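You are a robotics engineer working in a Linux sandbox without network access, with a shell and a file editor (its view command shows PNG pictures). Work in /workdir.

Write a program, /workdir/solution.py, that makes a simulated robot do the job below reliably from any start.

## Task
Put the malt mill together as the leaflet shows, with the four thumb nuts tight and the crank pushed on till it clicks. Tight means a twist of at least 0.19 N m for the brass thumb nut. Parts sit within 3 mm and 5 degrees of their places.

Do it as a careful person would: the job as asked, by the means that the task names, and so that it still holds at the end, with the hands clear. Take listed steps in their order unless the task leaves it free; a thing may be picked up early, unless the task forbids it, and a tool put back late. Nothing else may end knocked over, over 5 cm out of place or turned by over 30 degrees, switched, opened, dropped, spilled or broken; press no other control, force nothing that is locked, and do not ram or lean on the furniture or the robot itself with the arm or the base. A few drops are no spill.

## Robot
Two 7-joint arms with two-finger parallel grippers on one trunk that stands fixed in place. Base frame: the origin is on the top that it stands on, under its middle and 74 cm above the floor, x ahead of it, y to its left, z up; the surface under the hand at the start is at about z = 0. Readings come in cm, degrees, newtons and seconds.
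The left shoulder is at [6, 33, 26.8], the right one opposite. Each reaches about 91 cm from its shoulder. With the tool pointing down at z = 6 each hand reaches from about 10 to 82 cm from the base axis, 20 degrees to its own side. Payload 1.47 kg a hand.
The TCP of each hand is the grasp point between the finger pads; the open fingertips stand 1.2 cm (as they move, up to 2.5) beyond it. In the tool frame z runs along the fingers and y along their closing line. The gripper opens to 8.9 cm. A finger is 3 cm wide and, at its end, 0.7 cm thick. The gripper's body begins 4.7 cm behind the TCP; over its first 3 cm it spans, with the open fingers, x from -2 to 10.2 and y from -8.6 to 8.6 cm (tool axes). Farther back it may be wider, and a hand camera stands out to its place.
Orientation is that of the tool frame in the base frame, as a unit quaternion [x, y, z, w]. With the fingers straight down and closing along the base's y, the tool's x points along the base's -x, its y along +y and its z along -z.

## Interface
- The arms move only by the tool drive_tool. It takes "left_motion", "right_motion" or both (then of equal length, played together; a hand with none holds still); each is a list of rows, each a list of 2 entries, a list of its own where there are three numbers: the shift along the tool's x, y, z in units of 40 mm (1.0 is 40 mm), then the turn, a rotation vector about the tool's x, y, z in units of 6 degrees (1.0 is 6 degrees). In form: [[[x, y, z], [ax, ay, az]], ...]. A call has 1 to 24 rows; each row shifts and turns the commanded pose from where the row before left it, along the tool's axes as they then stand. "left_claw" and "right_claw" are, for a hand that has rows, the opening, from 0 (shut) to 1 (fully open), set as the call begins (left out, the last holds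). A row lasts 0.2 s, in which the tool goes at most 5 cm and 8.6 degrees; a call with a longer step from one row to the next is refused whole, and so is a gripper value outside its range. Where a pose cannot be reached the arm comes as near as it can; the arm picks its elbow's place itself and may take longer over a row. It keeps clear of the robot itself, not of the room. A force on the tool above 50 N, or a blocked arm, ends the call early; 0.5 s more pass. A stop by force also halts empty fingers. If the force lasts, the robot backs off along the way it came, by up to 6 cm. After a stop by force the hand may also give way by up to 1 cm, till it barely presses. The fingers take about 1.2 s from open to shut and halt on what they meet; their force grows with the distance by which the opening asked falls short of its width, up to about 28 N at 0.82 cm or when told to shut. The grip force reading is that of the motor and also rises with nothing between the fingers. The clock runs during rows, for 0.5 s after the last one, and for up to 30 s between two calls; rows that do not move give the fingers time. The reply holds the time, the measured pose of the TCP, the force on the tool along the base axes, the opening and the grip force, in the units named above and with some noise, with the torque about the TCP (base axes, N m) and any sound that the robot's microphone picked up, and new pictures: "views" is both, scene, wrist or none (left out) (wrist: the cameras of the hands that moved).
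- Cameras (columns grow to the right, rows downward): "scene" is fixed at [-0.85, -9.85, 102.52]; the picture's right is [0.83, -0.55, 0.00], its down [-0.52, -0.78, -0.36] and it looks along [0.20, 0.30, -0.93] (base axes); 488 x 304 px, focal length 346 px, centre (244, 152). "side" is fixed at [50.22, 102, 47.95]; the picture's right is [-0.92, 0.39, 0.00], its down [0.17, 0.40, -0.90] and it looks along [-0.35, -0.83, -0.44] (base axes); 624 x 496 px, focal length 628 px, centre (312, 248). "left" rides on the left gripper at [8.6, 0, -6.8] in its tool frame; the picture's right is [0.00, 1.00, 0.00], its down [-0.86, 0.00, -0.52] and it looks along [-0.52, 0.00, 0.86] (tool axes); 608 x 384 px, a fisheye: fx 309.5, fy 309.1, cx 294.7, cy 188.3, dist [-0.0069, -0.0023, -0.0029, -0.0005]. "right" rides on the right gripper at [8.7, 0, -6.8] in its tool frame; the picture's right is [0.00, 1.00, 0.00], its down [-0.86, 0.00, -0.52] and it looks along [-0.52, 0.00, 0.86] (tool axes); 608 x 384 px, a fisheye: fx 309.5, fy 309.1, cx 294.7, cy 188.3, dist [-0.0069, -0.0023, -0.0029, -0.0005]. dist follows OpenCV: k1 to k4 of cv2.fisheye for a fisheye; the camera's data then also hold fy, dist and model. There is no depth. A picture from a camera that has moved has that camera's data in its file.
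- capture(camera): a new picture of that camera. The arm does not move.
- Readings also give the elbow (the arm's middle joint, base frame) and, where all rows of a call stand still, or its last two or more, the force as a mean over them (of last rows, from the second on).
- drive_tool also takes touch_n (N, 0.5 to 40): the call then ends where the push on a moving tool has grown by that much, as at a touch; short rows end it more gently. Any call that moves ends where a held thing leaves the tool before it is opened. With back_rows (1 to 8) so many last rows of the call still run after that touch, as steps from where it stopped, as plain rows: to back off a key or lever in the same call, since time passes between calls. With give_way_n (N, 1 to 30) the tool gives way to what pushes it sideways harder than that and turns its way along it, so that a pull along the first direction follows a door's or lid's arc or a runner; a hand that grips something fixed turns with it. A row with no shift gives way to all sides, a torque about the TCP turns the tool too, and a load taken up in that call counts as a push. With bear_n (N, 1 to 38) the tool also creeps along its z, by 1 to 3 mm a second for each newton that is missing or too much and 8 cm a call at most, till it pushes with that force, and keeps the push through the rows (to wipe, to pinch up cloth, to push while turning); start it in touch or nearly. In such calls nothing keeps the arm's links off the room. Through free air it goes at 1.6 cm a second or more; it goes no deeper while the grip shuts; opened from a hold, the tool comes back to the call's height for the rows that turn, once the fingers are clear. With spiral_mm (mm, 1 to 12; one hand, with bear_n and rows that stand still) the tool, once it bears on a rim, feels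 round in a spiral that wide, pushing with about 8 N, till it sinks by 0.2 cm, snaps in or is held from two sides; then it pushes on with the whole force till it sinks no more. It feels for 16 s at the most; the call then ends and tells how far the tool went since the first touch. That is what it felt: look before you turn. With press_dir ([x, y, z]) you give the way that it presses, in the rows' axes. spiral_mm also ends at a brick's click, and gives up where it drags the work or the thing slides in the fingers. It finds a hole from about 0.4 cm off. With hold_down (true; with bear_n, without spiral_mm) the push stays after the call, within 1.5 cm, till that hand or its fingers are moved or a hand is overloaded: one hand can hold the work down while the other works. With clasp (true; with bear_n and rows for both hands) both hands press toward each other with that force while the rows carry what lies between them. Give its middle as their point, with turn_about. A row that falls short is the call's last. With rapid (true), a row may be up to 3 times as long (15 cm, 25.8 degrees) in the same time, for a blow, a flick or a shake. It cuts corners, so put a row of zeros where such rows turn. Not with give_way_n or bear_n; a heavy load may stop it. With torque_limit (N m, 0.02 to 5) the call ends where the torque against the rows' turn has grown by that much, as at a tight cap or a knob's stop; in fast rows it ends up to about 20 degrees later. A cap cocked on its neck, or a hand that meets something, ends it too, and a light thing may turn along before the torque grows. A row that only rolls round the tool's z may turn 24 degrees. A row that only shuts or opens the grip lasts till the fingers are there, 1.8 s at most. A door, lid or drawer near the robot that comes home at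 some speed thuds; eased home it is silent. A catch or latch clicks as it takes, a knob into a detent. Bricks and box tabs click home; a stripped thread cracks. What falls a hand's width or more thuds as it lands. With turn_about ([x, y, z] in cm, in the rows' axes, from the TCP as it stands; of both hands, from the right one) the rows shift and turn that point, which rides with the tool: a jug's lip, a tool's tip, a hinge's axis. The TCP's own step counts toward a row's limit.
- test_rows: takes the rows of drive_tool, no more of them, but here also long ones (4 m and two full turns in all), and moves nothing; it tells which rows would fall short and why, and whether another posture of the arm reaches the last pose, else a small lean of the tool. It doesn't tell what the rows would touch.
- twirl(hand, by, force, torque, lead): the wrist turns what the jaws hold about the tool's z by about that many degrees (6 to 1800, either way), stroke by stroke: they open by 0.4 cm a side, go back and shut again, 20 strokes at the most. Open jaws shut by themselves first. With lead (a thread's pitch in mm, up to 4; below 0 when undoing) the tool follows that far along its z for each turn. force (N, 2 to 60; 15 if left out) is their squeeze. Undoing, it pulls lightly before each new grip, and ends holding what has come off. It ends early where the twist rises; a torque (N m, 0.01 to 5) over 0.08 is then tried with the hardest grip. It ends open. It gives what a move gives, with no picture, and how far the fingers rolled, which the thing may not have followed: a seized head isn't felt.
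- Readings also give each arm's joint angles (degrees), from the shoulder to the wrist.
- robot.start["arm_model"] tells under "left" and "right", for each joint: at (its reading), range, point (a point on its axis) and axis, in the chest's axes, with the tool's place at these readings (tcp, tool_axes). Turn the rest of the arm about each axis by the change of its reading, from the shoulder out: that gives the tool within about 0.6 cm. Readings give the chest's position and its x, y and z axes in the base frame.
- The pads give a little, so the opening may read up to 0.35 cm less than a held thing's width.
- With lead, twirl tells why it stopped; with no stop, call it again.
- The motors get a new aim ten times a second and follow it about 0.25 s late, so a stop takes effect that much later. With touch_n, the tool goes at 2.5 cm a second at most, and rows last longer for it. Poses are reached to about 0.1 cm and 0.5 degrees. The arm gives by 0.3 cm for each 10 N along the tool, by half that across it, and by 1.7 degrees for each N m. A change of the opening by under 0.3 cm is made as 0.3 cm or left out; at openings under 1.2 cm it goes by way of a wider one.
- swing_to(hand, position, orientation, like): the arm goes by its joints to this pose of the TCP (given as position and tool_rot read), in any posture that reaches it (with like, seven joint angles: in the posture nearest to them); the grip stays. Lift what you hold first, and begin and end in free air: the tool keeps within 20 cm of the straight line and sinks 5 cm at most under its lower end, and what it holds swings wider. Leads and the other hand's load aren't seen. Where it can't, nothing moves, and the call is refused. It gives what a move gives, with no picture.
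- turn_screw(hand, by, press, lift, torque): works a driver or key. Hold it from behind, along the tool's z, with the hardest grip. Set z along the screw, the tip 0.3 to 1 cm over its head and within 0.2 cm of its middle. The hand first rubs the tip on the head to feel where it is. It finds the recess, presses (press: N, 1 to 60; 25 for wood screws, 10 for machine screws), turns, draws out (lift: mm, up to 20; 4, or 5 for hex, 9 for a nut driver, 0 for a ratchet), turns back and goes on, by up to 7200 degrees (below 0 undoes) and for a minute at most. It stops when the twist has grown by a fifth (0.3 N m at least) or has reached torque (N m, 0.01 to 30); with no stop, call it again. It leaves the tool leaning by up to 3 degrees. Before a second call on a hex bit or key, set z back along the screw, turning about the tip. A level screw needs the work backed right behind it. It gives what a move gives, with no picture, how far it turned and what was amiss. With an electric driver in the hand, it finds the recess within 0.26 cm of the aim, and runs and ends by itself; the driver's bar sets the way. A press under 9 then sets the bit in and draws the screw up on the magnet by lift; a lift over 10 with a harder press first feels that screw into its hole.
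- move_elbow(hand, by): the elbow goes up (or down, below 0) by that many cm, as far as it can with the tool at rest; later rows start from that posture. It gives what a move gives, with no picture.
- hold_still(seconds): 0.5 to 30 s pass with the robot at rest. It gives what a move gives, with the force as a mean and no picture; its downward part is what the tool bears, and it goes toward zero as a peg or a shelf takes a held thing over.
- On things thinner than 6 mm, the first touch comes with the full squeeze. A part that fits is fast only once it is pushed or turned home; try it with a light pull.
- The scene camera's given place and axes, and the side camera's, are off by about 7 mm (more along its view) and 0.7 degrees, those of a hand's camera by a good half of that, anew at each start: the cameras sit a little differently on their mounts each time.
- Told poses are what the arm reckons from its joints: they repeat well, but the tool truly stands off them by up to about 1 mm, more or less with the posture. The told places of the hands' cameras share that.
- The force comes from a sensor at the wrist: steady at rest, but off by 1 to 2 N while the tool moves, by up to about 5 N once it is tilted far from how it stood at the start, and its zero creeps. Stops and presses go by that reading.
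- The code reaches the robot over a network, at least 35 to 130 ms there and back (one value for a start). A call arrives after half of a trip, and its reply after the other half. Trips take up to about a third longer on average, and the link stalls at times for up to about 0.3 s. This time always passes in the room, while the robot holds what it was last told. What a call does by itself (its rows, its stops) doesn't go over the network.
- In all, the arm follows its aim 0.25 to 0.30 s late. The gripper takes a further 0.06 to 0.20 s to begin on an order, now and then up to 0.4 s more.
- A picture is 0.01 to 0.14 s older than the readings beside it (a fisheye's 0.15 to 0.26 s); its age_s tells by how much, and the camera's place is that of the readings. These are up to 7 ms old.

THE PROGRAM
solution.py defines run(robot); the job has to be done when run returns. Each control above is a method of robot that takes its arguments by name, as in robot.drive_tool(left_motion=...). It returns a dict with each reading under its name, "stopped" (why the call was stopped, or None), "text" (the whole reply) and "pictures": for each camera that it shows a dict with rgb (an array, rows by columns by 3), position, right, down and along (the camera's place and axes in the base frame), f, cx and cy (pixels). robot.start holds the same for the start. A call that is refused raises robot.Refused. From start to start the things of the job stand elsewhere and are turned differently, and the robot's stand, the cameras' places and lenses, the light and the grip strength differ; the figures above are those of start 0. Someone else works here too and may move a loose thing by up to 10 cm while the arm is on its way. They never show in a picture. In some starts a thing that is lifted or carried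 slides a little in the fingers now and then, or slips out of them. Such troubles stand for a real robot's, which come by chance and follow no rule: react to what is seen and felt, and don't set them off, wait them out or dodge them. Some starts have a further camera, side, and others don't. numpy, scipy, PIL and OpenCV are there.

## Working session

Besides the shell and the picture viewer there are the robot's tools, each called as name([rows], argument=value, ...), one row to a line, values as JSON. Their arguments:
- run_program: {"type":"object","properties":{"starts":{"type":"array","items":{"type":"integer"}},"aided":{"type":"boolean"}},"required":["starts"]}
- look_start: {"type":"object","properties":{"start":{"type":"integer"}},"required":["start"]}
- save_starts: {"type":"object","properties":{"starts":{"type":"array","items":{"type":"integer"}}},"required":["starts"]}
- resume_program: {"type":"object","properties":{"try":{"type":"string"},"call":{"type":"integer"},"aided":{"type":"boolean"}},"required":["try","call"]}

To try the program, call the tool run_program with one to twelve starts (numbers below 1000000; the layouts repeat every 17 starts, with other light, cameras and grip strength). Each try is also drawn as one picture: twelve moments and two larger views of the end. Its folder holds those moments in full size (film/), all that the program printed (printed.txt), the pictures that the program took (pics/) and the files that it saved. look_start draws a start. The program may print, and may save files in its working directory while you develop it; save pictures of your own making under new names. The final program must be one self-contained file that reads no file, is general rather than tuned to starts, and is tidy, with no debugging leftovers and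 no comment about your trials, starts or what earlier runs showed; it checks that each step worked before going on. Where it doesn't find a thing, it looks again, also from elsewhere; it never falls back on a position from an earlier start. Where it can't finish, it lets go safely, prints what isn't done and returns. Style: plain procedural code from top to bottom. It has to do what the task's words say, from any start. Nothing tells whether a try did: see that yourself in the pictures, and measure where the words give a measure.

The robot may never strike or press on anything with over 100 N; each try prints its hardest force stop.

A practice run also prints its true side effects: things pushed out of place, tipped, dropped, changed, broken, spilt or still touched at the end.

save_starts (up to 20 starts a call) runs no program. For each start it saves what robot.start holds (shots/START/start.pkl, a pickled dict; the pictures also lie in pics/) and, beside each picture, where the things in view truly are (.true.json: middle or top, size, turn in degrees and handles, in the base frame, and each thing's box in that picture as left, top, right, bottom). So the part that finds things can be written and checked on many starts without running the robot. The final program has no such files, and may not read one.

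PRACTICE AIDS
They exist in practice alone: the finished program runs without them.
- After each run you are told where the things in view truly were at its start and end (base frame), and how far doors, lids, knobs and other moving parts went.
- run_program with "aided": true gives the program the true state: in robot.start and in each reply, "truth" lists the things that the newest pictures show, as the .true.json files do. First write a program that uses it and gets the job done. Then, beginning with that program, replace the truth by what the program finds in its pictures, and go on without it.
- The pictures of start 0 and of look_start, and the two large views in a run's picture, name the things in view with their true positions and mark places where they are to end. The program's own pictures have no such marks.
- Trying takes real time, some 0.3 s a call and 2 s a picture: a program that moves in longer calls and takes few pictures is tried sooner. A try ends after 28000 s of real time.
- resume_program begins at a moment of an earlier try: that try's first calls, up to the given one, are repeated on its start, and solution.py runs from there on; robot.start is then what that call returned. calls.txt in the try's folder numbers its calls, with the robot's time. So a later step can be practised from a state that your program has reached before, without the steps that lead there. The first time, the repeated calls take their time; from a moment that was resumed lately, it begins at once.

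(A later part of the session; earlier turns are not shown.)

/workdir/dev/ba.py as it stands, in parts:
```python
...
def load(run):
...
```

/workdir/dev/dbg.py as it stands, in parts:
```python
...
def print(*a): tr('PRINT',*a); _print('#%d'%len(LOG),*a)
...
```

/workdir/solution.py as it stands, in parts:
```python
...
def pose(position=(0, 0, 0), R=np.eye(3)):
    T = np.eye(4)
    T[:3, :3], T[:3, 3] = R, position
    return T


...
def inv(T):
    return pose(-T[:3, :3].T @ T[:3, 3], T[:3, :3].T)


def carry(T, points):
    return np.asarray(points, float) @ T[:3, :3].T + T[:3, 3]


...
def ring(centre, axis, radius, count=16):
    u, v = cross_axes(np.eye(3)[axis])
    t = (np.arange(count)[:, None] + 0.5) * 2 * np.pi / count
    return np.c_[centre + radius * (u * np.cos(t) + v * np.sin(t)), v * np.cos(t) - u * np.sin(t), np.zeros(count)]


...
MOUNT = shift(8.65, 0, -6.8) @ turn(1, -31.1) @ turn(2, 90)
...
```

run_program(starts=[244,245,246,247,248,249,250,251,252,253,254,255])

```text
start 244: the program ran to its end; ended at 1225 s after 677 calls; force stops 0; side effects: none; picture: runs/033_start244/film.png
truly, at the start (base frame, cm): mill frame middle [21.4, 24.7, 7.3], turned -97.0 degrees; bronze bearing block middle [33.8, 28.8, 1.1], turned 6.0 degrees; black bearing bar middle [18.6, 51.5, 1.4], turned -163.0 degrees; bronze bearing block middle [7.8, 19.7, 1.1], turned 16.0 degrees; black bearing bar middle [31.6, 40.6, 1.4], turned -102.0 degrees; long drive roller middle [10.3, -4.9, 2.2], turned -173.0 degrees; short idler roller middle [17.1, -2.8, 2.2], turned -173.0 degrees; grain hopper middle [38.3, 56.5, 5.0], turned 6.0 degrees; brass thumb nut middle [39.9, 26.9, 0.9], turned -146.0 degrees; brass thumb nut middle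 [27.8, 8.7, 0.9], turned -25.0 degrees; brass thumb nut middle [45.3, -1.6, 0.9], turned -3.0 degrees; brass thumb nut middle [5.6, 9.9, 0.9], turned 134.0 degrees; red handled crank middle [37.6, 7.7, 1.2], turned 2.0 degrees; mill leaflet middle [55.3, 24.2, 13.3], turned -90.0 degrees; red banded airlock middle [37.2, 73.5, 5.5], turned 90.0 degrees; white airlock bell middle [29.7, 73.5, 2.1], turned 90.0 degrees
truly, at the end (base frame, cm): mill frame middle [27.9, 13.9, 7.3], turned -59.0 degrees; bronze bearing block middle [31.0, 8.8, 9.9], turned -60.0 degrees; black bearing bar middle [31.0, 8.8, 12.4], turned 120.0 degrees; bronze bearing block middle [24.9, 19.1, 9.9], turned 121.0 degrees; black bearing bar middle [24.9, 19.1, 12.4], turned -59.0 degrees; long drive roller middle [27.2, 12.3, 11.0], turned -149.0 degrees; short idler roller middle [29.4, 14.7, 11.0], turned 31.0 degrees; grain hopper middle [27.9, 13.9, 17.6], turned 120.0 degrees; brass thumb nut middle [29.0, 21.5, 13.4], turned -172.0 degrees; brass thumb nut middle [20.7, 16.7, 13.4], turned 7.0 degrees; brass thumb nut middle [26.8, 6.3, 13.4], turned 29.0 degrees; brass thumb nut middle [35.1, 11.2, 13.4], turned 18.0 degrees; red handled crank middle [33.7, 1.3, 7.3], turned 31.0 degrees; red banded airlock middle [37.2, 73.5, 5.5], turned 90.0 degrees; blue banded airlock middle [37.2, 80.5, 5.5], turned 90.0 degrees; yellow banded airlock middle [37.2, 87.5, 5.5], turned 90.0 degrees
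Mishap: the crank has slipped out of the fingers
Mishap: the idler has slipped out of the fingers
The mill is put together.

start 245: the program ran to its end; ended at 1247 s after 734 calls; force stops 0; side effects: none; picture: runs/033_start245/film.png
truly, at the start (base frame, cm): mill frame middle [27.7, 27.0, 7.3], turned -93.0 degrees; bronze bearing block middle [15.9, 41.8, 1.1], turned -118.0 degrees; black bearing bar middle [31.1, 44.4, 1.4], turned -86.0 degrees; bronze bearing block middle [42.5, 19.9, 1.1], turned -23.0 degrees; black bearing bar middle [45.8, 50.5, 1.4], turned -4.0 degrees; long drive roller middle [21.6, 0.2, 2.2], turned -179.0 degrees; short idler roller middle [28.6, 1.5, 2.2], turned -179.0 degrees; grain hopper middle [29.9, 56.9, 5.0], turned 177.0 degrees; brass thumb nut middle [31.6, 14.7, 0.9], turned 136.0 degrees; brass thumb nut middle [12.1, 13.7, 0.9], turned 133.0 degrees; brass thumb nut middle [41.2, 41.5, 0.9], turned 159.0 degrees; brass thumb nut middle [7.0, 8.2, 0.9], turned 63.0 degrees; red handled crank middle [39.9, -2.8, 1.2], turned -15.0 degrees; roller cradle middle [25.0, 1.4, 1.1], turned -89.0 degrees; mill leaflet middle [59.1, 27.0, 13.3], turned -90.0 degrees; red banded airlock middle [42.2, 73.5, 5.5], turned 90.0 degrees
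truly, at the end (base frame, cm): mill frame middle [33.1, 23.9, 7.3], turned -66.0 degrees; bronze bearing block middle [35.6, 18.5, 9.9], turned -66.0 degrees; black bearing bar middle [35.6, 18.6, 12.4], turned 114.0 degrees; bronze bearing block middle [30.8, 29.4, 9.9], turned -66.0 degrees; black bearing bar middle [30.7, 29.5, 12.4], turned -66.0 degrees; long drive roller middle [32.2, 22.3, 11.0], turned -156.0 degrees; short idler roller middle [34.6, 24.7, 11.0], turned -156.0 degrees; grain hopper middle [33.1, 24.0, 17.6], turned 115.0 degrees; brass thumb nut middle [39.9, 20.4, 13.4], turned -138.0 degrees; brass thumb nut middle [31.2, 16.5, 13.4], turned 68.0 degrees; brass thumb nut middle [26.3, 27.4, 13.4], turned 97.0 degrees; brass thumb nut middle [35.0, 31.4, 13.4], turned 90.0 degrees; red handled crank middle [37.5, 10.7, 7.3], turned 25.0 degrees; red bung middle [20.7, 80.5, 1.6], turned 90.0 degrees; yellow dust cap middle [28.0, 80.5, 0.6], turned 90.0 degrees; white airlock bell middle [34.7, 73.5, 2.1], turned 90.0 degrees
The mill is put together.

start 246: the program ran to its end; ended at 1112 s after 644 calls; force stops 0; side effects: none; picture: runs/033_start246/film.png
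truly, at the start (base frame, cm): mill frame middle [26.6, 27.1, 7.3], turned 116.0 degrees; bronze bearing block middle [6.7, 40.8, 1.1], turned -80.0 degrees; black bearing bar middle [36.4, 45.1, 1.4], turned -117.0 degrees; bronze bearing block middle [7.3, 20.5, 1.1], turned 179.0 degrees; black bearing bar middle [10.2, 49.0, 1.4], turned 91.0 degrees; long drive roller middle [14.7, 2.4, 2.2], turned -180.0 degrees; short idler roller middle [21.7, 3.7, 2.2], turned -180.0 degrees; grain hopper middle [37.8, 60.0, 5.0], turned -26.0 degrees; brass thumb nut middle [-1.8, 7.4, 0.9], turned 107.0 degrees; brass thumb nut middle [43.1, 0.8, 0.9], turned 53.0 degrees; brass thumb nut middle [32.6, 7.3, 0.9], turned -3.0 degrees; brass thumb nut middle [28.8, 12.5, 0.9], turned -77.0 degrees; red handled crank middle [32.7, -3.7, 1.2], turned 9.0 degrees; mill leaflet middle [54.1, 27.0, 13.3], turned -90.0 degrees; roller cradle middle [18.1, 3.7, 1.1], turned -90.0 degrees; red banded airlock middle [37.2, 73.5, 5.5], turned 90.0 degrees
truly, at the end (base frame, cm): mill frame middle [31.9, 21.0, 7.3], turned -78.0 degrees; bronze bearing block middle [33.1, 15.1, 9.9], turned -79.0 degrees; black bearing bar middle [30.8, 26.9, 12.4], turned -79.0 degrees; bronze bearing block middle [30.8, 26.9, 9.9], turned 101.0 degrees; black bearing bar middle [33.1, 15.1, 12.4], turned 102.0 degrees; long drive roller middle [30.6, 19.7, 11.0], turned -169.0 degrees; short idler roller middle [33.6, 21.3, 11.0], turned -169.0 degrees; grain hopper middle [31.9, 21.0, 17.6], turned -79.0 degrees; brass thumb nut middle [35.4, 27.8, 13.4], turned 153.0 degrees; brass thumb nut middle [37.9, 16.1, 13.4], turned 41.0 degrees; brass thumb nut middle [28.4, 14.1, 13.4], turned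 13.0 degrees; brass thumb nut middle [26.0, 25.9, 13.4], turned -78.0 degrees; red handled crank middle [33.2, 7.1, 7.3], turned 11.0 degrees; yellow bung middle [15.7, 73.5, 1.6], turned 90.0 degrees; red banded airlock middle [37.2, 73.5, 5.5], turned 90.0 degrees; red bung middle [15.7, 80.5, 1.6], turned 90.0 degrees
Mishap: the fingers cannot get round the nut
The mill is put together.

start 247: the program ran to its end; ended at 1157 s after 629 calls; force stops 0; side effects: none; picture: runs/033_start247/film.png
truly, at the start (base frame, cm): mill frame middle [30.4, 18.0, 7.3], turned -96.0 degrees; bronze bearing block middle [11.9, 12.1, 1.1], turned -58.0 degrees; black bearing bar middle [36.8, 35.3, 1.4], turned -67.0 degrees; bronze bearing block middle [21.7, 36.5, 1.1], turned -87.0 degrees; black bearing bar middle [37.2, 47.6, 1.4], turned 178.0 degrees; long drive roller middle [21.4, -10.8, 2.2], turned 179.0 degrees; short idler roller middle [28.4, -9.8, 2.2], turned 179.0 degrees; grain hopper middle [22.2, 51.3, 5.0], turned 17.0 degrees; brass thumb nut middle [13.1, -16.0, 0.9], turned -108.0 degrees; brass thumb nut middle [36.4, -1.5, 0.9], turned -164.0 degrees; brass thumb nut middle [36.3, -14.4, 0.9], turned -81.0 degrees; brass thumb nut middle [43.6, 13.2, 0.9], turned -78.0 degrees; red handled crank middle [48.1, -8.8, 1.2], turned -13.0 degrees; mill leaflet middle [58.8, 23.8, 13.3], turned -88.0 degrees; roller cradle middle [24.8, -9.7, 1.1], turned -91.0 degrees
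truly, at the end (base frame, cm): mill frame middle [29.1, 15.1, 7.3], turned -60.0 degrees; bronze bearing block middle [26.2, 20.3, 9.9], turned -59.0 degrees; black bearing bar middle [26.2, 20.4, 12.4], turned -59.0 degrees; bronze bearing block middle [32.2, 10.0, 9.9], turned -60.0 degrees; black bearing bar middle [32.2, 10.0, 12.4], turned -60.0 degrees; long drive roller middle [28.3, 13.5, 11.0], turned -150.0 degrees; short idler roller middle [30.6, 15.9, 11.0], turned 30.0 degrees; grain hopper middle [29.2, 15.1, 17.6], turned -60.0 degrees; brass thumb nut middle [30.2, 22.7, 13.4], turned -75.0 degrees; brass thumb nut middle [36.3, 12.4, 13.4], turned 174.0 degrees; brass thumb nut middle [21.9, 17.9, 13.4], turned -47.0 degrees; brass thumb nut middle [28.0, 7.5, 13.4], turned 132.0 degrees; red handled crank middle [35.0, 2.5, 7.3], turned 31.0 degrees; blue bung middle [20.7, 77.5, 1.6], turned 90.0 degrees; yellow bung middle [20.7, 63.5, 1.6], turned 90.0 degrees; red dust cap middle [28.0, 77.5, 0.6], turned 90.0 degrees
Mishap: the block is not where it was
Mishap: the block has slipped out of the fingers
Mishap: the idler has slipped out of the fingers
Mishap: the right arm was stopped on its way
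The mill is put together.

start 248: the program ran to its end; ended at 1081 s after 598 calls; force stops 0; side effects: none; picture: runs/033_start248/film.png
truly, at the start (base frame, cm): mill frame middle [29.7, 16.8, 7.3], turned -94.0 degrees; bronze bearing block middle [13.5, 10.7, 1.1], turned 17.0 degrees; black bearing bar middle [39.1, 30.7, 1.4], turned -78.0 degrees; bronze bearing block middle [5.1, 20.8, 1.1], turned 79.0 degrees; black bearing bar middle [37.9, 36.1, 1.4], turned -85.0 degrees; long drive roller middle [13.6, -13.7, 2.2], turned -179.0 degrees; short idler roller middle [20.6, -12.4, 2.2], turned -179.0 degrees; grain hopper middle [37.3, 46.9, 5.0], turned -11.0 degrees; brass thumb nut middle [18.1, 1.0, 0.9], turned -102.0 degrees; brass thumb nut middle [45.9, 15.5, 0.9], turned -93.0 degrees; brass thumb nut middle [39.9, -2.6, 0.9], turned 123.0 degrees; brass thumb nut middle [40.9, 14.1, 0.9], turned -176.0 degrees; red handled crank middle [30.7, -12.9, 1.2], turned 12.0 degrees; mill leaflet middle [60.1, 14.6, 13.3], turned -89.0 degrees; red banded airlock middle [42.2, 63.5, 5.5], turned 90.0 degrees; roller cradle middle [17.0, -12.5, 1.1], turned -89.0 degrees
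truly, at the end (base frame, cm): mill frame middle [28.2, 13.0, 7.3], turned -66.0 degrees; bronze bearing block middle [25.8, 18.5, 9.9], turned 115.0 degrees; black bearing bar middle [25.8, 18.5, 12.4], turned -66.0 degrees; bronze bearing block middle [30.7, 7.7, 9.9], turned -65.0 degrees; black bearing bar middle [30.8, 7.6, 12.4], turned -65.0 degrees; long drive roller middle [27.3, 11.5, 11.0], turned -155.0 degrees; short idler roller middle [29.7, 13.7, 11.0], turned -155.0 degrees; grain hopper middle [28.4, 13.0, 17.6], turned -65.0 degrees; brass thumb nut middle [21.4, 16.5, 13.4], turned -101.0 degrees; brass thumb nut middle [26.4, 5.6, 13.4], turned 142.0 degrees; brass thumb nut middle [35.1, 9.6, 13.4], turned 91.0 degrees; brass thumb nut middle [30.1, 20.5, 13.4], turned 152.0 degrees; red handled crank middle [32.7, -0.1, 7.3], turned 25.0 degrees; yellow dust cap middle [28.0, 70.5, 0.6], turned 90.0 degrees; white airlock bell middle [34.7, 70.5, 2.1], turned 90.0 degrees; blue dust cap middle [28.0, 63.5, 0.6], turned 90.0 degrees
The mill is put together.

start 249: the program ran to its end; ended at 1180 s after 662 calls; force stops 0; side effects: none; picture: runs/033_start249/film.png
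truly, at the start (base frame, cm): mill frame middle [22.5, 23.0, 7.3], turned 82.0 degrees; bronze bearing block middle [23.1, 36.5, 1.1], turned -92.0 degrees; black bearing bar middle [36.5, 10.0, 1.4], turned -155.0 degrees; bronze bearing block middle [22.5, 41.2, 1.1], turned -99.0 degrees; black bearing bar middle [40.9, 31.6, 1.4], turned -136.0 degrees; long drive roller middle [20.8, -6.7, 2.2], turned -165.0 degrees; short idler roller middle [27.2, -3.8, 2.2], turned -165.0 degrees; grain hopper middle [22.7, 54.5, 5.0], turned 28.0 degrees; brass thumb nut middle [24.9, 10.4, 0.9], turned -116.0 degrees; brass thumb nut middle [38.2, 20.9, 0.9], turned 164.0 degrees; brass thumb nut middle [43.9, 21.3, 0.9], turned 53.0 degrees; brass thumb nut middle [11.3, 3.0, 0.9], turned 135.0 degrees; red handled crank middle [41.8, -8.2, 1.2], turned -20.0 degrees; mill leaflet middle [58.2, 22.2, 13.3], turned -88.0 degrees; red banded airlock middle [42.2, 68.5, 5.5], turned 90.0 degrees; roller cradle middle [23.8, -4.7, 1.1], turned -75.0 degrees
truly, at the end (base frame, cm): mill frame middle [28.0, 17.1, 7.3], turned -49.0 degrees; bronze bearing block middle [24.0, 21.6, 9.9], turned -48.0 degrees; black bearing bar middle [24.1, 21.6, 12.4], turned 131.0 degrees; bronze bearing block middle [32.0, 12.6, 9.9], turned 131.0 degrees; black bearing bar middle [32.0, 12.6, 12.4], turned -48.0 degrees; long drive roller middle [27.5, 15.3, 11.0], turned -138.0 degrees; short idler roller middle [29.2, 18.2, 11.0], turned -138.0 degrees; grain hopper middle [28.1, 17.1, 17.6], turned -48.0 degrees; brass thumb nut middle [20.4, 18.4, 13.4], turned 172.0 degrees; brass thumb nut middle [27.6, 24.8, 13.4], turned 120.0 degrees; brass thumb nut middle [35.5, 15.8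, 13.4], turned 68.0 degrees; brass thumb nut middle [28.3, 9.4, 13.4], turned 30.0 degrees; red handled crank middle [36.0, 5.7, 7.3], turned -139.0 degrees; white airlock bell middle [34.7, 68.5, 2.1], turned 90.0 degrees; blue banded airlock middle [42.2, 75.5, 5.5], turned 90.0 degrees; red banded airlock middle [42.2, 68.5, 5.5], turned 90.0 degrees
Mishap: the block is not where it was
The mill is put together.

start 250: the program ran to its end; ended at 1076 s after 606 calls; force stops 0; side effects: none; picture: runs/033_start250/film.png
truly, at the start (base frame, cm): mill frame middle [26.8, 17.9, 7.3], turned 180.0 degrees; bronze bearing block middle [11.7, 17.4, 1.1], turned -17.0 degrees; black bearing bar middle [22.9, 35.0, 1.4], turned 83.0 degrees; bronze bearing block middle [14.6, 49.1, 1.1], turned -4.0 degrees; black bearing bar middle [46.4, 44.5, 1.4], turned 179.0 degrees; long drive roller middle [17.9, -7.2, 2.2], turned 178.0 degrees; short idler roller middle [24.9, -6.3, 2.2], turned 178.0 degrees; grain hopper middle [33.7, 48.9, 5.0], turned 63.0 degrees; brass thumb nut middle [34.1, 32.8, 0.9], turned -119.0 degrees; brass thumb nut middle [7.1, 3.6, 0.9], turned 80.0 degrees; brass thumb nut middle [31.2, -17.0, 0.9], turned 23.0 degrees; brass thumb nut middle [46.9, -3.8, 0.9], turned -16.0 degrees; red handled crank middle [37.1, -1.2, 1.2], turned 29.0 degrees; red banded airlock middle [42.2, 68.5, 5.5], turned 90.0 degrees; white airlock bell middle [34.7, 68.5, 2.1], turned 90.0 degrees; blue banded airlock middle [42.2, 75.5, 5.5], turned 90.0 degrees
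truly, at the end (base frame, cm): mill frame middle [28.9, 16.1, 7.3], turned -60.0 degrees; bronze bearing block middle [25.9, 21.2, 9.9], turned -60.0 degrees; black bearing bar middle [25.9, 21.2, 12.4], turned 120.0 degrees; bronze bearing block middle [32.0, 10.8, 9.9], turned -60.0 degrees; black bearing bar middle [32.0, 10.9, 12.4], turned 120.0 degrees; long drive roller middle [28.1, 14.3, 11.0], turned -149.0 degrees; short idler roller middle [30.3, 16.8, 11.0], turned -150.0 degrees; grain hopper middle [28.9, 16.0, 17.6], turned 120.0 degrees; brass thumb nut middle [27.8, 8.5, 13.4], turned -24.0 degrees; brass thumb nut middle [30.1, 23.7, 13.4], turned 63.0 degrees; brass thumb nut middle [36.1, 13.3, 13.4], turned 30.0 degrees; brass thumb nut middle [21.8, 18.9, 13.4], turned 52.0 degrees; red handled crank middle [34.6, 3.3, 7.3], turned -150.0 degrees; red bung middle [20.7, 75.5, 1.6], turned 90.0 degrees; yellow bung middle [20.7, 68.5, 1.6], turned 90.0 degrees; blue bung middle [20.7, 82.5, 1.6], turned 90.0 degrees
Mishap: the fingers cannot get round the nut
Mishap: the nut is not where it was
Mishap: the fingers cannot get round the nut
The mill is put together.

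start 251: the program ran to its end; ended at 1133 s after 559 calls; force stops 0; side effects: none; picture: runs/033_start251/film.png
truly, at the start (base frame, cm): mill frame middle [29.5, 12.9, 7.3], turned -178.0 degrees; bronze bearing block middle [21.5, 30.2, 1.1], turned -66.0 degrees; black bearing bar middle [35.8, 28.9, 1.4], turned -103.0 degrees; bronze bearing block middle [21.5, 40.2, 1.1], turned -105.0 degrees; black bearing bar middle [36.9, 36.6, 1.4], turned -88.0 degrees; long drive roller middle [22.2, -7.0, 2.2], turned 171.0 degrees; short idler roller middle [29.3, -7.0, 2.2], turned 171.0 degrees; grain hopper middle [25.0, 52.3, 5.0], turned -170.0 degrees; brass thumb nut middle [9.6, -0.9, 0.9], turned -168.0 degrees; brass thumb nut middle [5.2, 19.0, 0.9], turned 164.0 degrees; brass thumb nut middle [21.1, 23.7, 0.9], turned 90.0 degrees; brass thumb nut middle [14.5, 15.1, 0.9], turned -63.0 degrees; red handled crank middle [40.4, -9.3, 1.2], turned 17.0 degrees; mill leaflet middle [59.8, 23.2, 13.3], turned -88.0 degrees; roller cradle middle [25.8, -6.4, 1.1], turned -99.0 degrees; red banded airlock middle [42.2, 68.5, 5.5], turned 90.0 degrees
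truly, at the end (base frame, cm): mill frame middle [30.0, 15.0, 7.3], turned -60.0 degrees; bronze bearing block middle [27.1, 20.2, 9.9], turned -59.0 degrees; black bearing bar middle [27.1, 20.2, 12.4], turned -59.0 degrees; bronze bearing block middle [33.1, 9.9, 9.9], turned -60.0 degrees; black bearing bar middle [33.1, 9.8, 12.4], turned -60.0 degrees; long drive roller middle [29.4, 13.1, 11.0], turned 30.0 degrees; short idler roller middle [31.5, 15.9, 11.0], turned -150.0 degrees; grain hopper middle [25.0, 52.3, 5.0], turned -170.0 degrees; brass thumb nut middle [28.9, 7.4, 14.0], turned -171.0 degrees; brass thumb nut middle [37.2, 12.3, 14.0], turned 61.0 degrees; brass thumb nut middle [20.9, 22.0, 0.9], turned 173.0 degrees; brass thumb nut middle [22.8, 17.8, 14.0], turned -60.0 degrees; red handled crank middle [40.4, -9.3, 1.2], turned 17.0 degrees; red bung middle [20.7, 75.5, 1.6], turned 90.0 degrees; blue bung middle [20.7, 82.5, 1.6], turned 90.0 degrees; white airlock bell middle [34.7, 75.5, 2.1], turned 90.0 degrees
Mishap: the nut is not between the fingers
Mishap: no nut is in sight
Mishap: no nut is in sight
Mishap: no nut is in sight
Mishap: no nut is in sight
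Mishap: no nut is in sight
Mishap: no nut is in sight
Mishap: no nut is in sight
Mishap: no nut is in sight
Not done: thumb nut, nut tightened, nut tightened, nut tightened, nut tightened, hopper, crank, crank left hanging down

start 252: the program ran to its end; ended at 1288 s after 683 calls; force stops 0; side effects: none; picture: runs/033_start252/film.png
truly, at the start (base frame, cm): mill frame middle [28.8, 25.7, 7.3], turned -87.0 degrees; bronze bearing block middle [44.4, 13.3, 1.1], turned 7.0 degrees; black bearing bar middle [43.8, 26.9, 1.4], turned 142.0 degrees; bronze bearing block middle [20.8, 44.6, 1.1], turned -87.0 degrees; black bearing bar middle [37.1, 48.4, 1.4], turned -80.0 degrees; long drive roller middle [21.1, -2.3, 2.2], turned 169.0 degrees; short idler roller middle [28.2, -2.4, 2.2], turned 169.0 degrees; grain hopper middle [20.6, 57.2, 5.0], turned 86.0 degrees; brass thumb nut middle [30.7, 39.5, 0.9], turned 136.0 degrees; brass thumb nut middle [15.9, 23.1, 0.9], turned 138.0 degrees; brass thumb nut middle [13.0, 17.8, 0.9], turned -153.0 degrees; brass thumb nut middle [11.8, 8.3, 0.9], turned -157.0 degrees; red handled crank middle [46.4, -0.6, 1.2], turned 13.0 degrees; roller cradle middle [24.7, -1.8, 1.1], turned -101.0 degrees; mill leaflet middle [59.8, 30.7, 13.3], turned -90.0 degrees; red banded airlock middle [42.2, 73.5, 5.5], turned 90.0 degrees
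truly, at the end (base frame, cm): mill frame middle [31.1, 19.1, 7.3], turned -72.0 degrees; bronze bearing block middle [29.3, 24.8, 9.9], turned 108.0 degrees; black bearing bar middle [33.0, 13.5, 12.4], turned -72.0 degrees; bronze bearing block middle [33.0, 13.5, 9.9], turned -72.0 degrees; black bearing bar middle [29.3, 24.8, 12.4], turned -72.0 degrees; long drive roller middle [30.0, 17.6, 11.0], turned -162.0 degrees; short idler roller middle [32.7, 19.7, 11.0], turned -162.0 degrees; grain hopper middle [31.1, 19.1, 17.6], turned 108.0 degrees; brass thumb nut middle [28.3, 11.9, 13.4], turned 34.0 degrees; brass thumb nut middle [33.8, 26.3, 13.4], turned 98.0 degrees; brass thumb nut middle [37.5, 14.9, 13.4], turned 139.0 degrees; brass thumb nut middle [24.7, 23.4, 13.4], turned -137.0 degrees; red handled crank middle [33.9, 5.4, 7.3], turned 19.0 degrees; yellow bung middle [20.7, 73.5, 1.6], turned 90.0 degrees; red bung middle [20.7, 80.5, 1.6], turned 90.0 degrees; blue dust cap middle [28.0, 73.5, 0.6], turned 90.0 degrees
Mishap: the bar has slipped out of the fingers
Mishap: the right arm was stopped on its way
Mishap: the fingers cannot get round the nut
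Mishap: the hopper has slipped out of the fingers
The mill is put together.

start 253: the program ran to its end; ended at 1200 s after 714 calls; force stops 0; side effects: none; picture: runs/033_start253/film.png
truly, at the start (base frame, cm): mill frame middle [25.8, 14.9, 7.3], turned -91.0 degrees; bronze bearing block middle [17.1, 43.1, 1.1], turned 169.0 degrees; black bearing bar middle [38.1, 20.7, 1.4], turned 173.0 degrees; bronze bearing block middle [10.2, 15.7, 1.1], turned 137.0 degrees; black bearing bar middle [27.2, 34.6, 1.4], turned -93.0 degrees; long drive roller middle [15.6, -13.8, 2.2], turned 174.0 degrees; short idler roller middle [22.7, -13.3, 2.2], turned 174.0 degrees; grain hopper middle [33.0, 47.3, 5.0], turned 161.0 degrees; brass thumb nut middle [6.2, -5.9, 0.9], turned 83.0 degrees; brass thumb nut middle [29.8, -0.2, 0.9], turned 174.0 degrees; brass thumb nut middle [22.7, 1.9, 0.9], turned 112.0 degrees; brass thumb nut middle [32.7, -11.0, 0.9], turned -164.0 degrees; red handled crank middle [41.5, -11.0, 1.2], turned -6.0 degrees; mill leaflet middle [54.1, 17.0, 13.3], turned -90.0 degrees; roller cradle middle [19.1, -12.9, 1.1], turned -96.0 degrees
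truly, at the end (base frame, cm): mill frame middle [27.1, 14.0, 7.3], turned -90.0 degrees; bronze bearing block middle [27.2, 8.1, 9.9], turned 90.0 degrees; black bearing bar middle [27.2, 20.0, 12.4], turned 90.0 degrees; bronze bearing block middle [27.2, 20.0, 9.9], turned 90.0 degrees; black bearing bar middle [27.2, 8.0, 12.4], turned -90.0 degrees; long drive roller middle [25.6, 13.0, 11.0], turned -180.0 degrees; short idler roller middle [28.8, 14.1, 11.0], turned 180.0 degrees; grain hopper middle [27.1, 14.0, 17.6], turned -90.0 degrees; brass thumb nut middle [31.9, 20.0, 13.4], turned 173.0 degrees; brass thumb nut middle [31.9, 8.0, 13.4], turned 57.0 degrees; brass thumb nut middle [22.3, 8.0, 13.4], turned 145.0 degrees; brass thumb nut middle [22.3, 20.0, 13.4], turned -131.0 degrees; red handled crank middle [25.6, 0.2, 7.3], turned 178.0 degrees; blue banded airlock middle [37.2, 70.5, 5.5], turned 90.0 degrees; red bung middle [15.7, 70.5, 1.6], turned 90.0 degrees; yellow banded airlock middle [37.2, 77.5, 5.5], turned 90.0 degrees
Mishap: the nut is not where it was
The mill is put together.

start 254: the program ran to its end; ended at 1098 s after 598 calls; force stops 0; side effects: none; picture: runs/033_start254/film.png
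truly, at the start (base frame, cm): mill frame middle [30.1, 23.4, 7.3], turned 14.0 degrees; bronze bearing block middle [8.7, 16.4, 1.1], turned -89.0 degrees; black bearing bar middle [47.3, 30.8, 1.4], turned 178.0 degrees; bronze bearing block middle [27.8, 46.7, 1.1], turned -9.0 degrees; black bearing bar middle [31.3, 36.5, 1.4], turned -90.0 degrees; long drive roller middle [21.0, -9.9, 2.2], turned 172.0 degrees; short idler roller middle [28.1, -9.7, 2.2], turned 172.0 degrees; grain hopper middle [39.6, 52.7, 5.0], turned -95.0 degrees; brass thumb nut middle [32.4, 8.2, 0.9], turned 26.0 degrees; brass thumb nut middle [5.3, 10.3, 0.9], turned -70.0 degrees; brass thumb nut middle [8.7, 22.9, 0.9], turned -58.0 degrees; brass thumb nut middle [26.8, 7.5, 0.9], turned 27.0 degrees; red handled crank middle [42.4, 5.1, 1.2], turned 19.0 degrees; mill leaflet middle [60.1, 10.4, 13.3], turned -89.0 degrees; roller cradle middle [24.5, -9.2, 1.1], turned -98.0 degrees; red banded airlock middle [42.2, 68.5, 5.5], turned 90.0 degrees
truly, at the end (base frame, cm): mill frame middle [32.1, 21.9, 7.3], turned -78.0 degrees; bronze bearing block middle [31.0, 27.8, 9.9], turned 102.0 degrees; black bearing bar middle [31.0, 27.7, 12.4], turned -78.0 degrees; bronze bearing block middle [33.4, 16.1, 9.9], turned -78.0 degrees; black bearing bar middle [33.4, 16.1, 12.4], turned -78.0 degrees; long drive roller middle [30.9, 20.5, 11.0], turned -168.0 degrees; short idler roller middle [33.8, 22.3, 11.0], turned -168.0 degrees; grain hopper middle [32.2, 21.8, 17.6], turned -78.0 degrees; brass thumb nut middle [28.7, 15.0, 13.4], turned -4.0 degrees; brass thumb nut middle [26.2, 26.8, 13.4], turned -116.0 degrees; brass thumb nut middle [35.6, 28.7, 13.4], turned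 -46.0 degrees; brass thumb nut middle [38.1, 17.0, 13.4], turned 13.0 degrees; red handled crank middle [33.6, 8.0, 7.3], turned 12.0 degrees; red bung middle [20.7, 75.5, 1.6], turned 90.0 degrees; yellow bung middle [20.7, 68.5, 1.6], turned 90.0 degrees; blue bung middle [20.7, 82.5, 1.6], turned 90.0 degrees
The mill is put together.

start 255: the program ran to its end; ended at 1033 s after 589 calls; force stops 0; side effects: none; picture: runs/033_start255/film.png
truly, at the start (base frame, cm): mill frame middle [33.3, 16.6, 7.3], turned 94.0 degrees; bronze bearing block middle [20.6, 33.4, 1.1], turned -56.0 degrees; black bearing bar middle [36.3, 33.8, 1.4], turned 90.0 degrees; bronze bearing block middle [17.9, 45.5, 1.1], turned 85.0 degrees; black bearing bar middle [36.1, 38.5, 1.4], turned -100.0 degrees; long drive roller middle [21.9, -10.5, 2.2], turned 169.0 degrees; short idler roller middle [29.0, -10.7, 2.2], turned 169.0 degrees; grain hopper middle [40.4, 54.5, 5.0], turned 32.0 degrees; brass thumb nut middle [5.9, -7.8, 0.9], turned 116.0 degrees; brass thumb nut middle [10.0, 16.8, 0.9], turned -28.0 degrees; brass thumb nut middle [5.8, 10.8, 0.9], turned -66.0 degrees; brass thumb nut middle [17.0, 7.4, 0.9], turned 160.0 degrees; red handled crank middle [41.3, -3.8, 1.2], turned -25.0 degrees; roller cradle middle [25.5, -10.0, 1.1], turned -101.0 degrees; mill leaflet middle [59.1, 22.0, 13.3], turned -90.0 degrees; red banded airlock middle [42.2, 68.5, 5.5], turned 90.0 degrees
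truly, at the end (base frame, cm): mill frame middle [28.9, 15.1, 7.3], turned -60.0 degrees; bronze bearing block middle [26.0, 20.3, 9.9], turned -60.0 degrees; black bearing bar middle [26.0, 20.3, 12.4], turned 120.0 degrees; bronze bearing block middle [32.0, 9.8, 9.9], turned 120.0 degrees; black bearing bar middle [31.9, 9.9, 12.4], turned -60.0 degrees; long drive roller middle [28.1, 13.4, 11.0], turned -150.0 degrees; short idler roller middle [30.3, 16.0, 11.0], turned -150.0 degrees; grain hopper middle [28.9, 14.9, 17.6], turned 119.0 degrees; brass thumb nut middle [27.8, 7.5, 13.4], turned -146.0 degrees; brass thumb nut middle [36.1, 12.3, 13.4], turned -151.0 degrees; brass thumb nut middle [21.8, 17.9, 13.4], turned 136.0 degrees; red handled crank middle [34.5, 2.3, 7.3], turned -162.0 degrees; red bung middle [20.7, 75.5, 1.6], turned 90.0 degrees; yellow bung middle [20.7, 68.5, 1.6], turned 90.0 degrees; blue bung middle [20.7, 82.5, 1.6], turned 90.0 degrees; yellow dust cap middle [28.0, 75.5, 0.6], turned 90.0 degrees
The mill is put together.
```

```bash
cd /workdir; ls runs/033_start251; ls runs/033_start251/pics | grep png | tr '\n' ' '; echo; wc -l runs/033_start251/calls.txt; sed -n 1,5p runs/033_start251/calls.txt | cut -c1-250
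```

```text
calls.txt
film
film.png
pics
printed.txt
solution.py
000_left.png 000_right.png 000_scene.png 000_side.png 004_right.png 006_right.png 009_right.png 013_left.png 016_left.png 018_left.png 021_left.png 023_left.png 029_right.png 031_right.png 036_right.png 040_right.png 063_right.png 071_left.png 074_left.png 083_left.png 085_left.png 091_left.png 095_left.png 099_left.png 107_left.png 109_left.png 115_left.png 121_right.png 124_right.png 131_right.png 134_right.png 139_right.png 146_left.png 150_left.png 157_left.png 160_left.png 165_left.png 171_left.png 174_left.png 181_left.png 183_left.png 190_left.png 200_left.png 203_left.png 209_left.png 212_left.png 217_left.png 228_right.png 231_right.png 239_right.png 241_right.png 247_right.png 253_right.png 256_right.png 263_right.png 266_right.png 273_right.png 277_left.png 280_left.png 288_left.png 290_left.png 292_left.png 294_left.png 297_left.png 299_left.png 302_left.png 304_left.png 306_left.png 312_left.png 314_left.png 316_left.png 318_left.png 320_left.png 322_left.png 326_left.png 329_right.png 334_left.png 338_left.png 341_left.png 343_left.png 345_left.png 347_left.png 349_left.png 352_left.png 356_right.png 360_left.png 363_left.png 366_left.png 369_left.png 373_left.png 375_left.png 377_left.png 380_right.png 382_right.png 385_right.png 388_left.png 390_left.png 393_left.png 399_right.png 407_left.png 412_right.png 414_right.png 416_right.png 423_left.png 426_left.png 445_left.png 448_left.png 452_left.png 458_left.png 460_left.png 466_left.png 468_left.png 470_left.png 472_left.png 474_left.png 477_left.png 479_left.png 481_left.png 483_left.png 485_left.png 490_left.png 492_left.png 494_left.png 497_left.png 499_left.png 501_left.png 503_left.png 506_right.png 510_left.png 512_left.png 514_left.png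 516_left.png 519_left.png 521_left.png 523_left.png 525_left.png 529_right.png 531_right.png 533_right.png 536_left.png 539_left.png 544_right.png 547_right.png 550_left.png 552_left.png 554_left.png 557_right.png 559_right.png 561_right.png 565_left.png 570_right.png 574_right.png 576_right.png 581_left.png 587_right.png 590_right.png 593_right.png 595_right.png 597_right.png 599_right.png 601_right.png 603_right.png 605_right.png 609_left.png 611_left.png 
559 runs/033_start251/calls.txt
1 3.7 s swing_to
2 7.2 s swing_to
3 8.0 s drive_tool
4 11.7 s swing_to
5 12.6 s drive_tool
```

View /workdir/runs/033_start251/film.png

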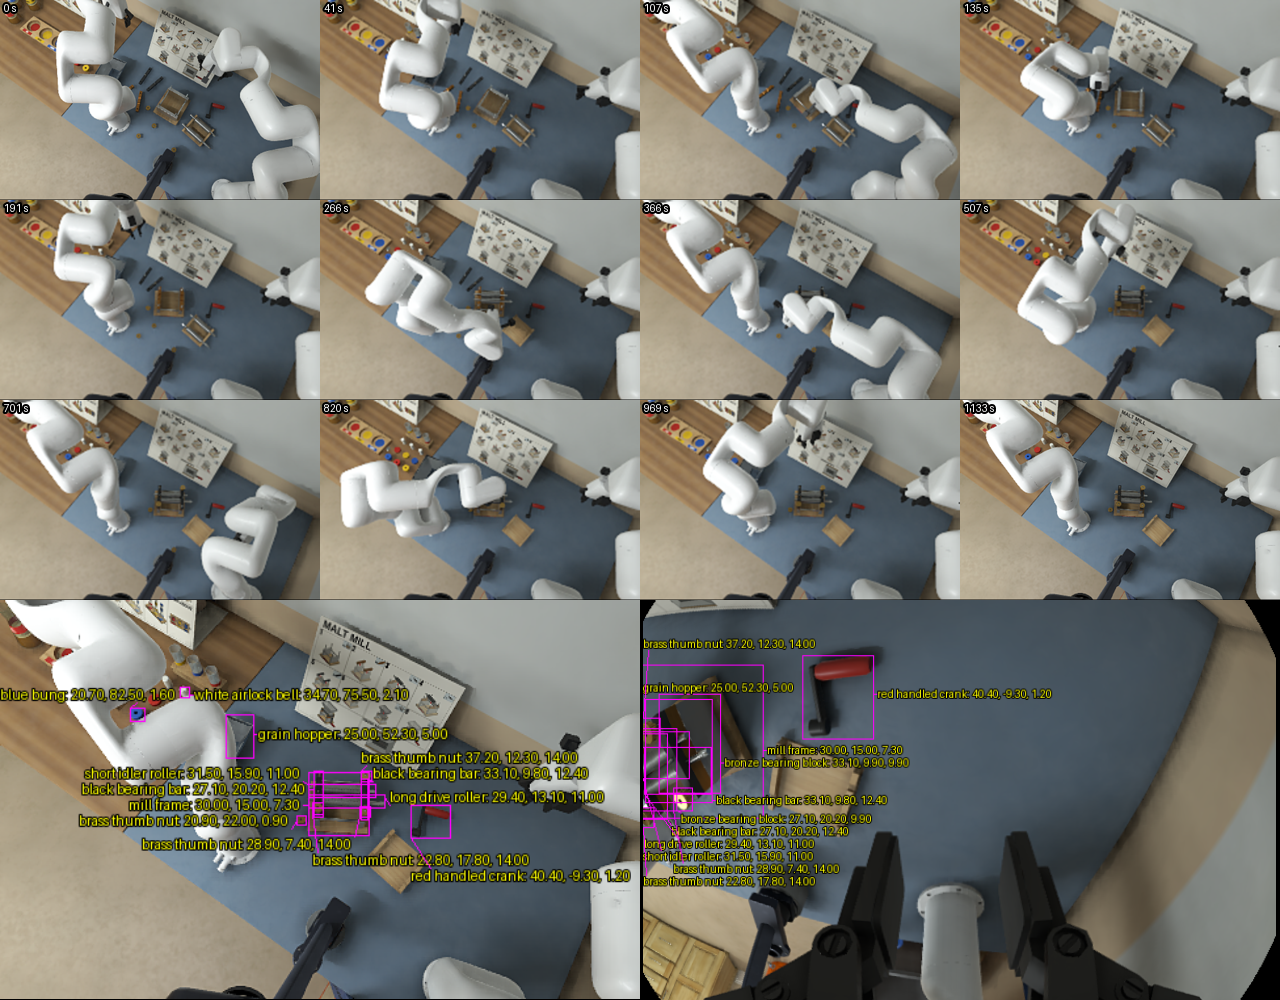

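```bash
cd /workdir && cat > /tmp/sheet.py <<'E'
import cv2,sys,numpy as np,glob
run=sys.argv[1]; names=sys.argv[3:]; cols=int(sys.argv[2])
ims=[]
w=1380//cols; h=int(w*384/608)
for n in names:
    f=glob.glob('runs/%s/pics/%03d_*.png'%(run,int(n)))[0]
    im=cv2.resize(cv2.imread(f),(w,h),interpolation=cv2.INTER_AREA); cv2.putText(im,f.split('/')[-1][:-4],(2,14),0,0.5,(0,255,255),1); ims.append(im)
while len(ims)%cols: ims.append(ims[0]*0)
cv2.imwrite('v/a.png',np.vstack([np.hstack(ims[k:k+cols]) for k in range(0,len(ims),cols)]))
E
python3 /tmp/sheet.py 033_start251 3 277 280 288 290 292 294 297 299 302 304 306 312
```

```text
(no output)
```

View /workdir/v/a.png

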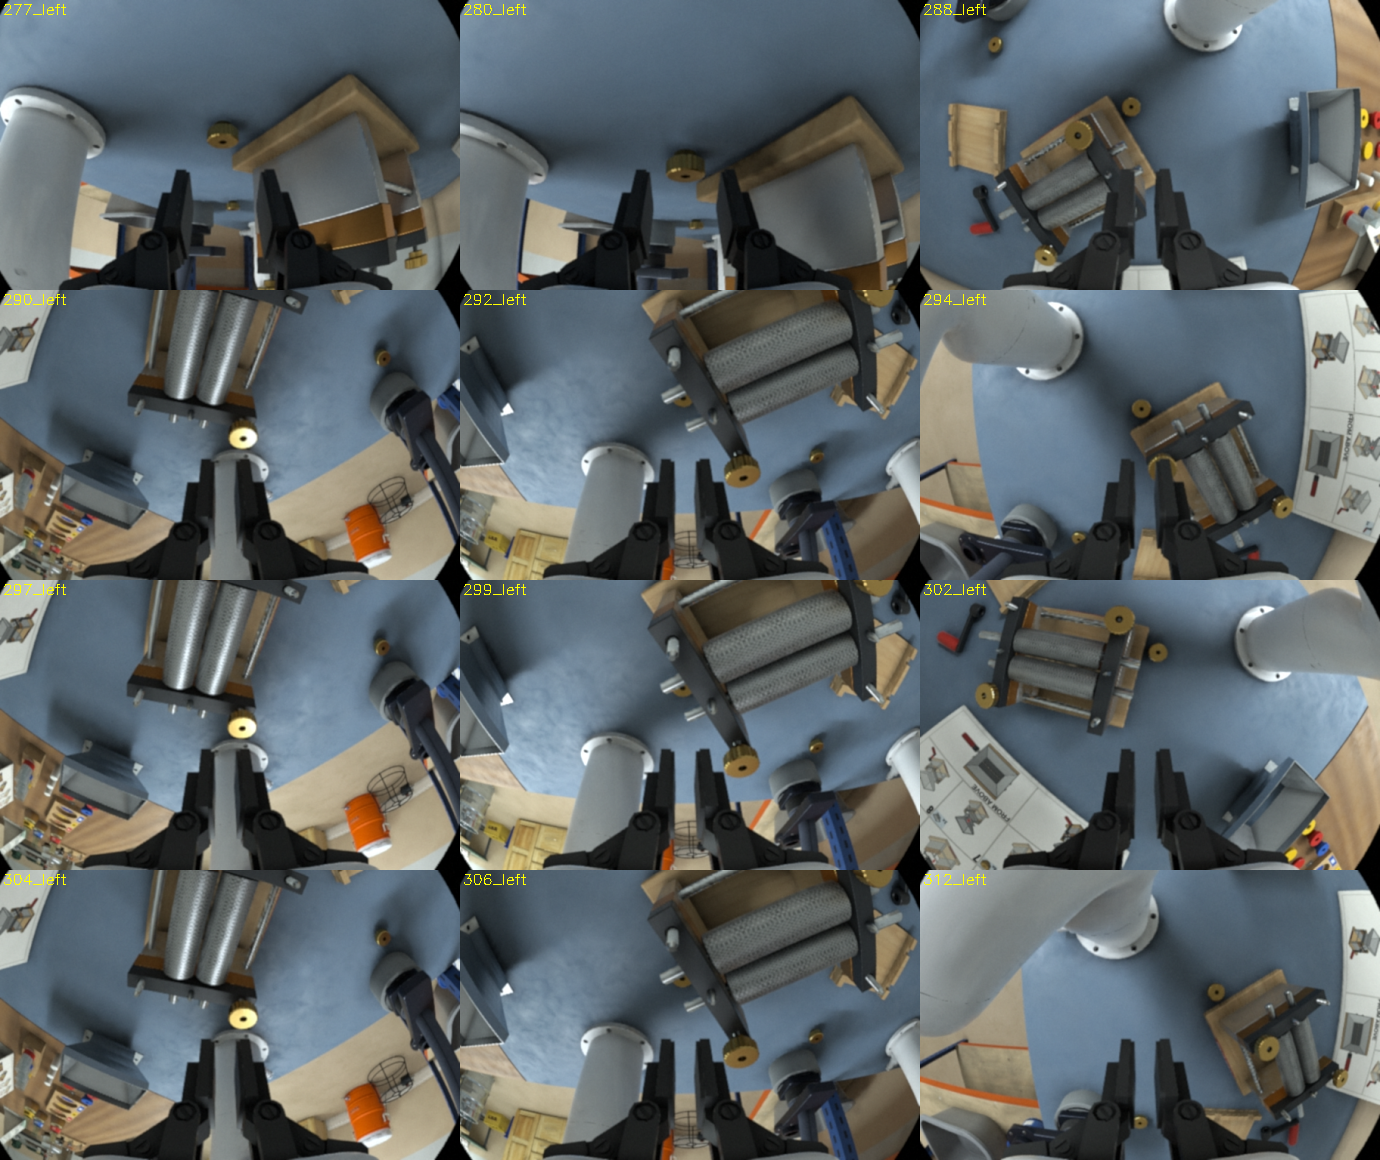

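```bash
cd /workdir && cat runs/033_start251/pics/280_left.json; echo; python3 - <<'E'
import json,cv2,numpy as np
np.set_printoptions(precision=2,suppress=True)
exec(open('solution.py').read())
def cam(n):
    j=json.load(open('runs/033_start251/pics/%s.json'%n)); return j
out=[]
for n in ('277_left','280_left','288_left'):
    j=cam(n); R=np.array([j['right'],j['down'],j['along']]).T; C=pose(j['position'],R)
    T=C@inv(MOUNT); print(n,'tool',T[:3,3],'x',T[:3,0],'y',T[:3,1],'z',T[:3,2])
    im=cv2.imread('runs/033_start251/pics/%s.png'%n); im=cv2.resize(im,None,fx=2,fy=2,interpolation=cv2.INTER_CUBIC)
    for (x,y),col in (((21.1,23.7),(0,0,255)),((20.9,22.0),(0,255,0))):
        P=carry(inv(C),ring((x,y,1.7),2,1.25,24)[:,:3]); r=np.hypot(P[:,0],P[:,1]); a=np.arctan2(r,P[:,2]); b=a*np.polyval([*j['dist'][::-1],1],a*a)/r
        for u,v in zip(j['cx']+j['f']*b*P[:,0],j['cy']+j['fy']*b*P[:,1]): cv2.circle(im,(int(2*u),int(2*v)),1,col,-1)
    out.append(im[100:620,300:900])
cv2.imwrite('v/a.png',np.hstack(out[:2]))
E
sed -n 245,268p runs/033_start251/calls.txt | tr '\n' ';'
```

```text
{"position": [28.09, 36.26, 7.07], "right": [0.8664, -0.4994, -0.0016], "down": [-0.2422, -0.4231, 0.8731], "along": [-0.4367, -0.7561, -0.4875], "f": 309.5, "cx": 294.7, "cy": 188.3, "fy": 309.1, "dist": [-0.0069, -0.0023, -0.0029, -0.0005], "model": "fisheye", "age_s": 0.25}
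277_left tool [23.96 28.83  9.33] x [ 0.42  0.75 -0.5 ] y [ 0.87 -0.49 -0.  ] z [-0.25 -0.44 -0.87]
280_left tool [22.65 26.83  5.45] x [ 0.43  0.75 -0.5 ] y [ 0.87 -0.5  -0.  ] z [-0.25 -0.43 -0.87]
288_left tool [25.27 23.79 25.07] x [-0.94 -0.    0.35] y [-0.  1.  0.] z [-0.35 -0.   -0.94]
245 452.8 s drive_tool;246 454.1 s drive_tool;247 455.6 s drive_tool;248 456.9 s swing_to;249 461.3 s swing_to;250 462.2 s drive_tool;251 467.0 s swing_to;252 467.9 s drive_tool;253 469.6 s swing_to;254 470.5 s drive_tool;255 474.3 s swing_to;256 475.2 s drive_tool;257 480.0 s swing_to;258 481.0 s drive_tool;259 482.7 s swing_to;260 483.6 s drive_tool;261 485.4 s swing_to;262 489.3 s swing_to;263 490.1 s drive_tool;264 494.6 s swing_to;265 495.5 s drive_tool;266 497.2 s swing_to;267 498.1 s drive_tool;268 501.1 s swing_to;
```

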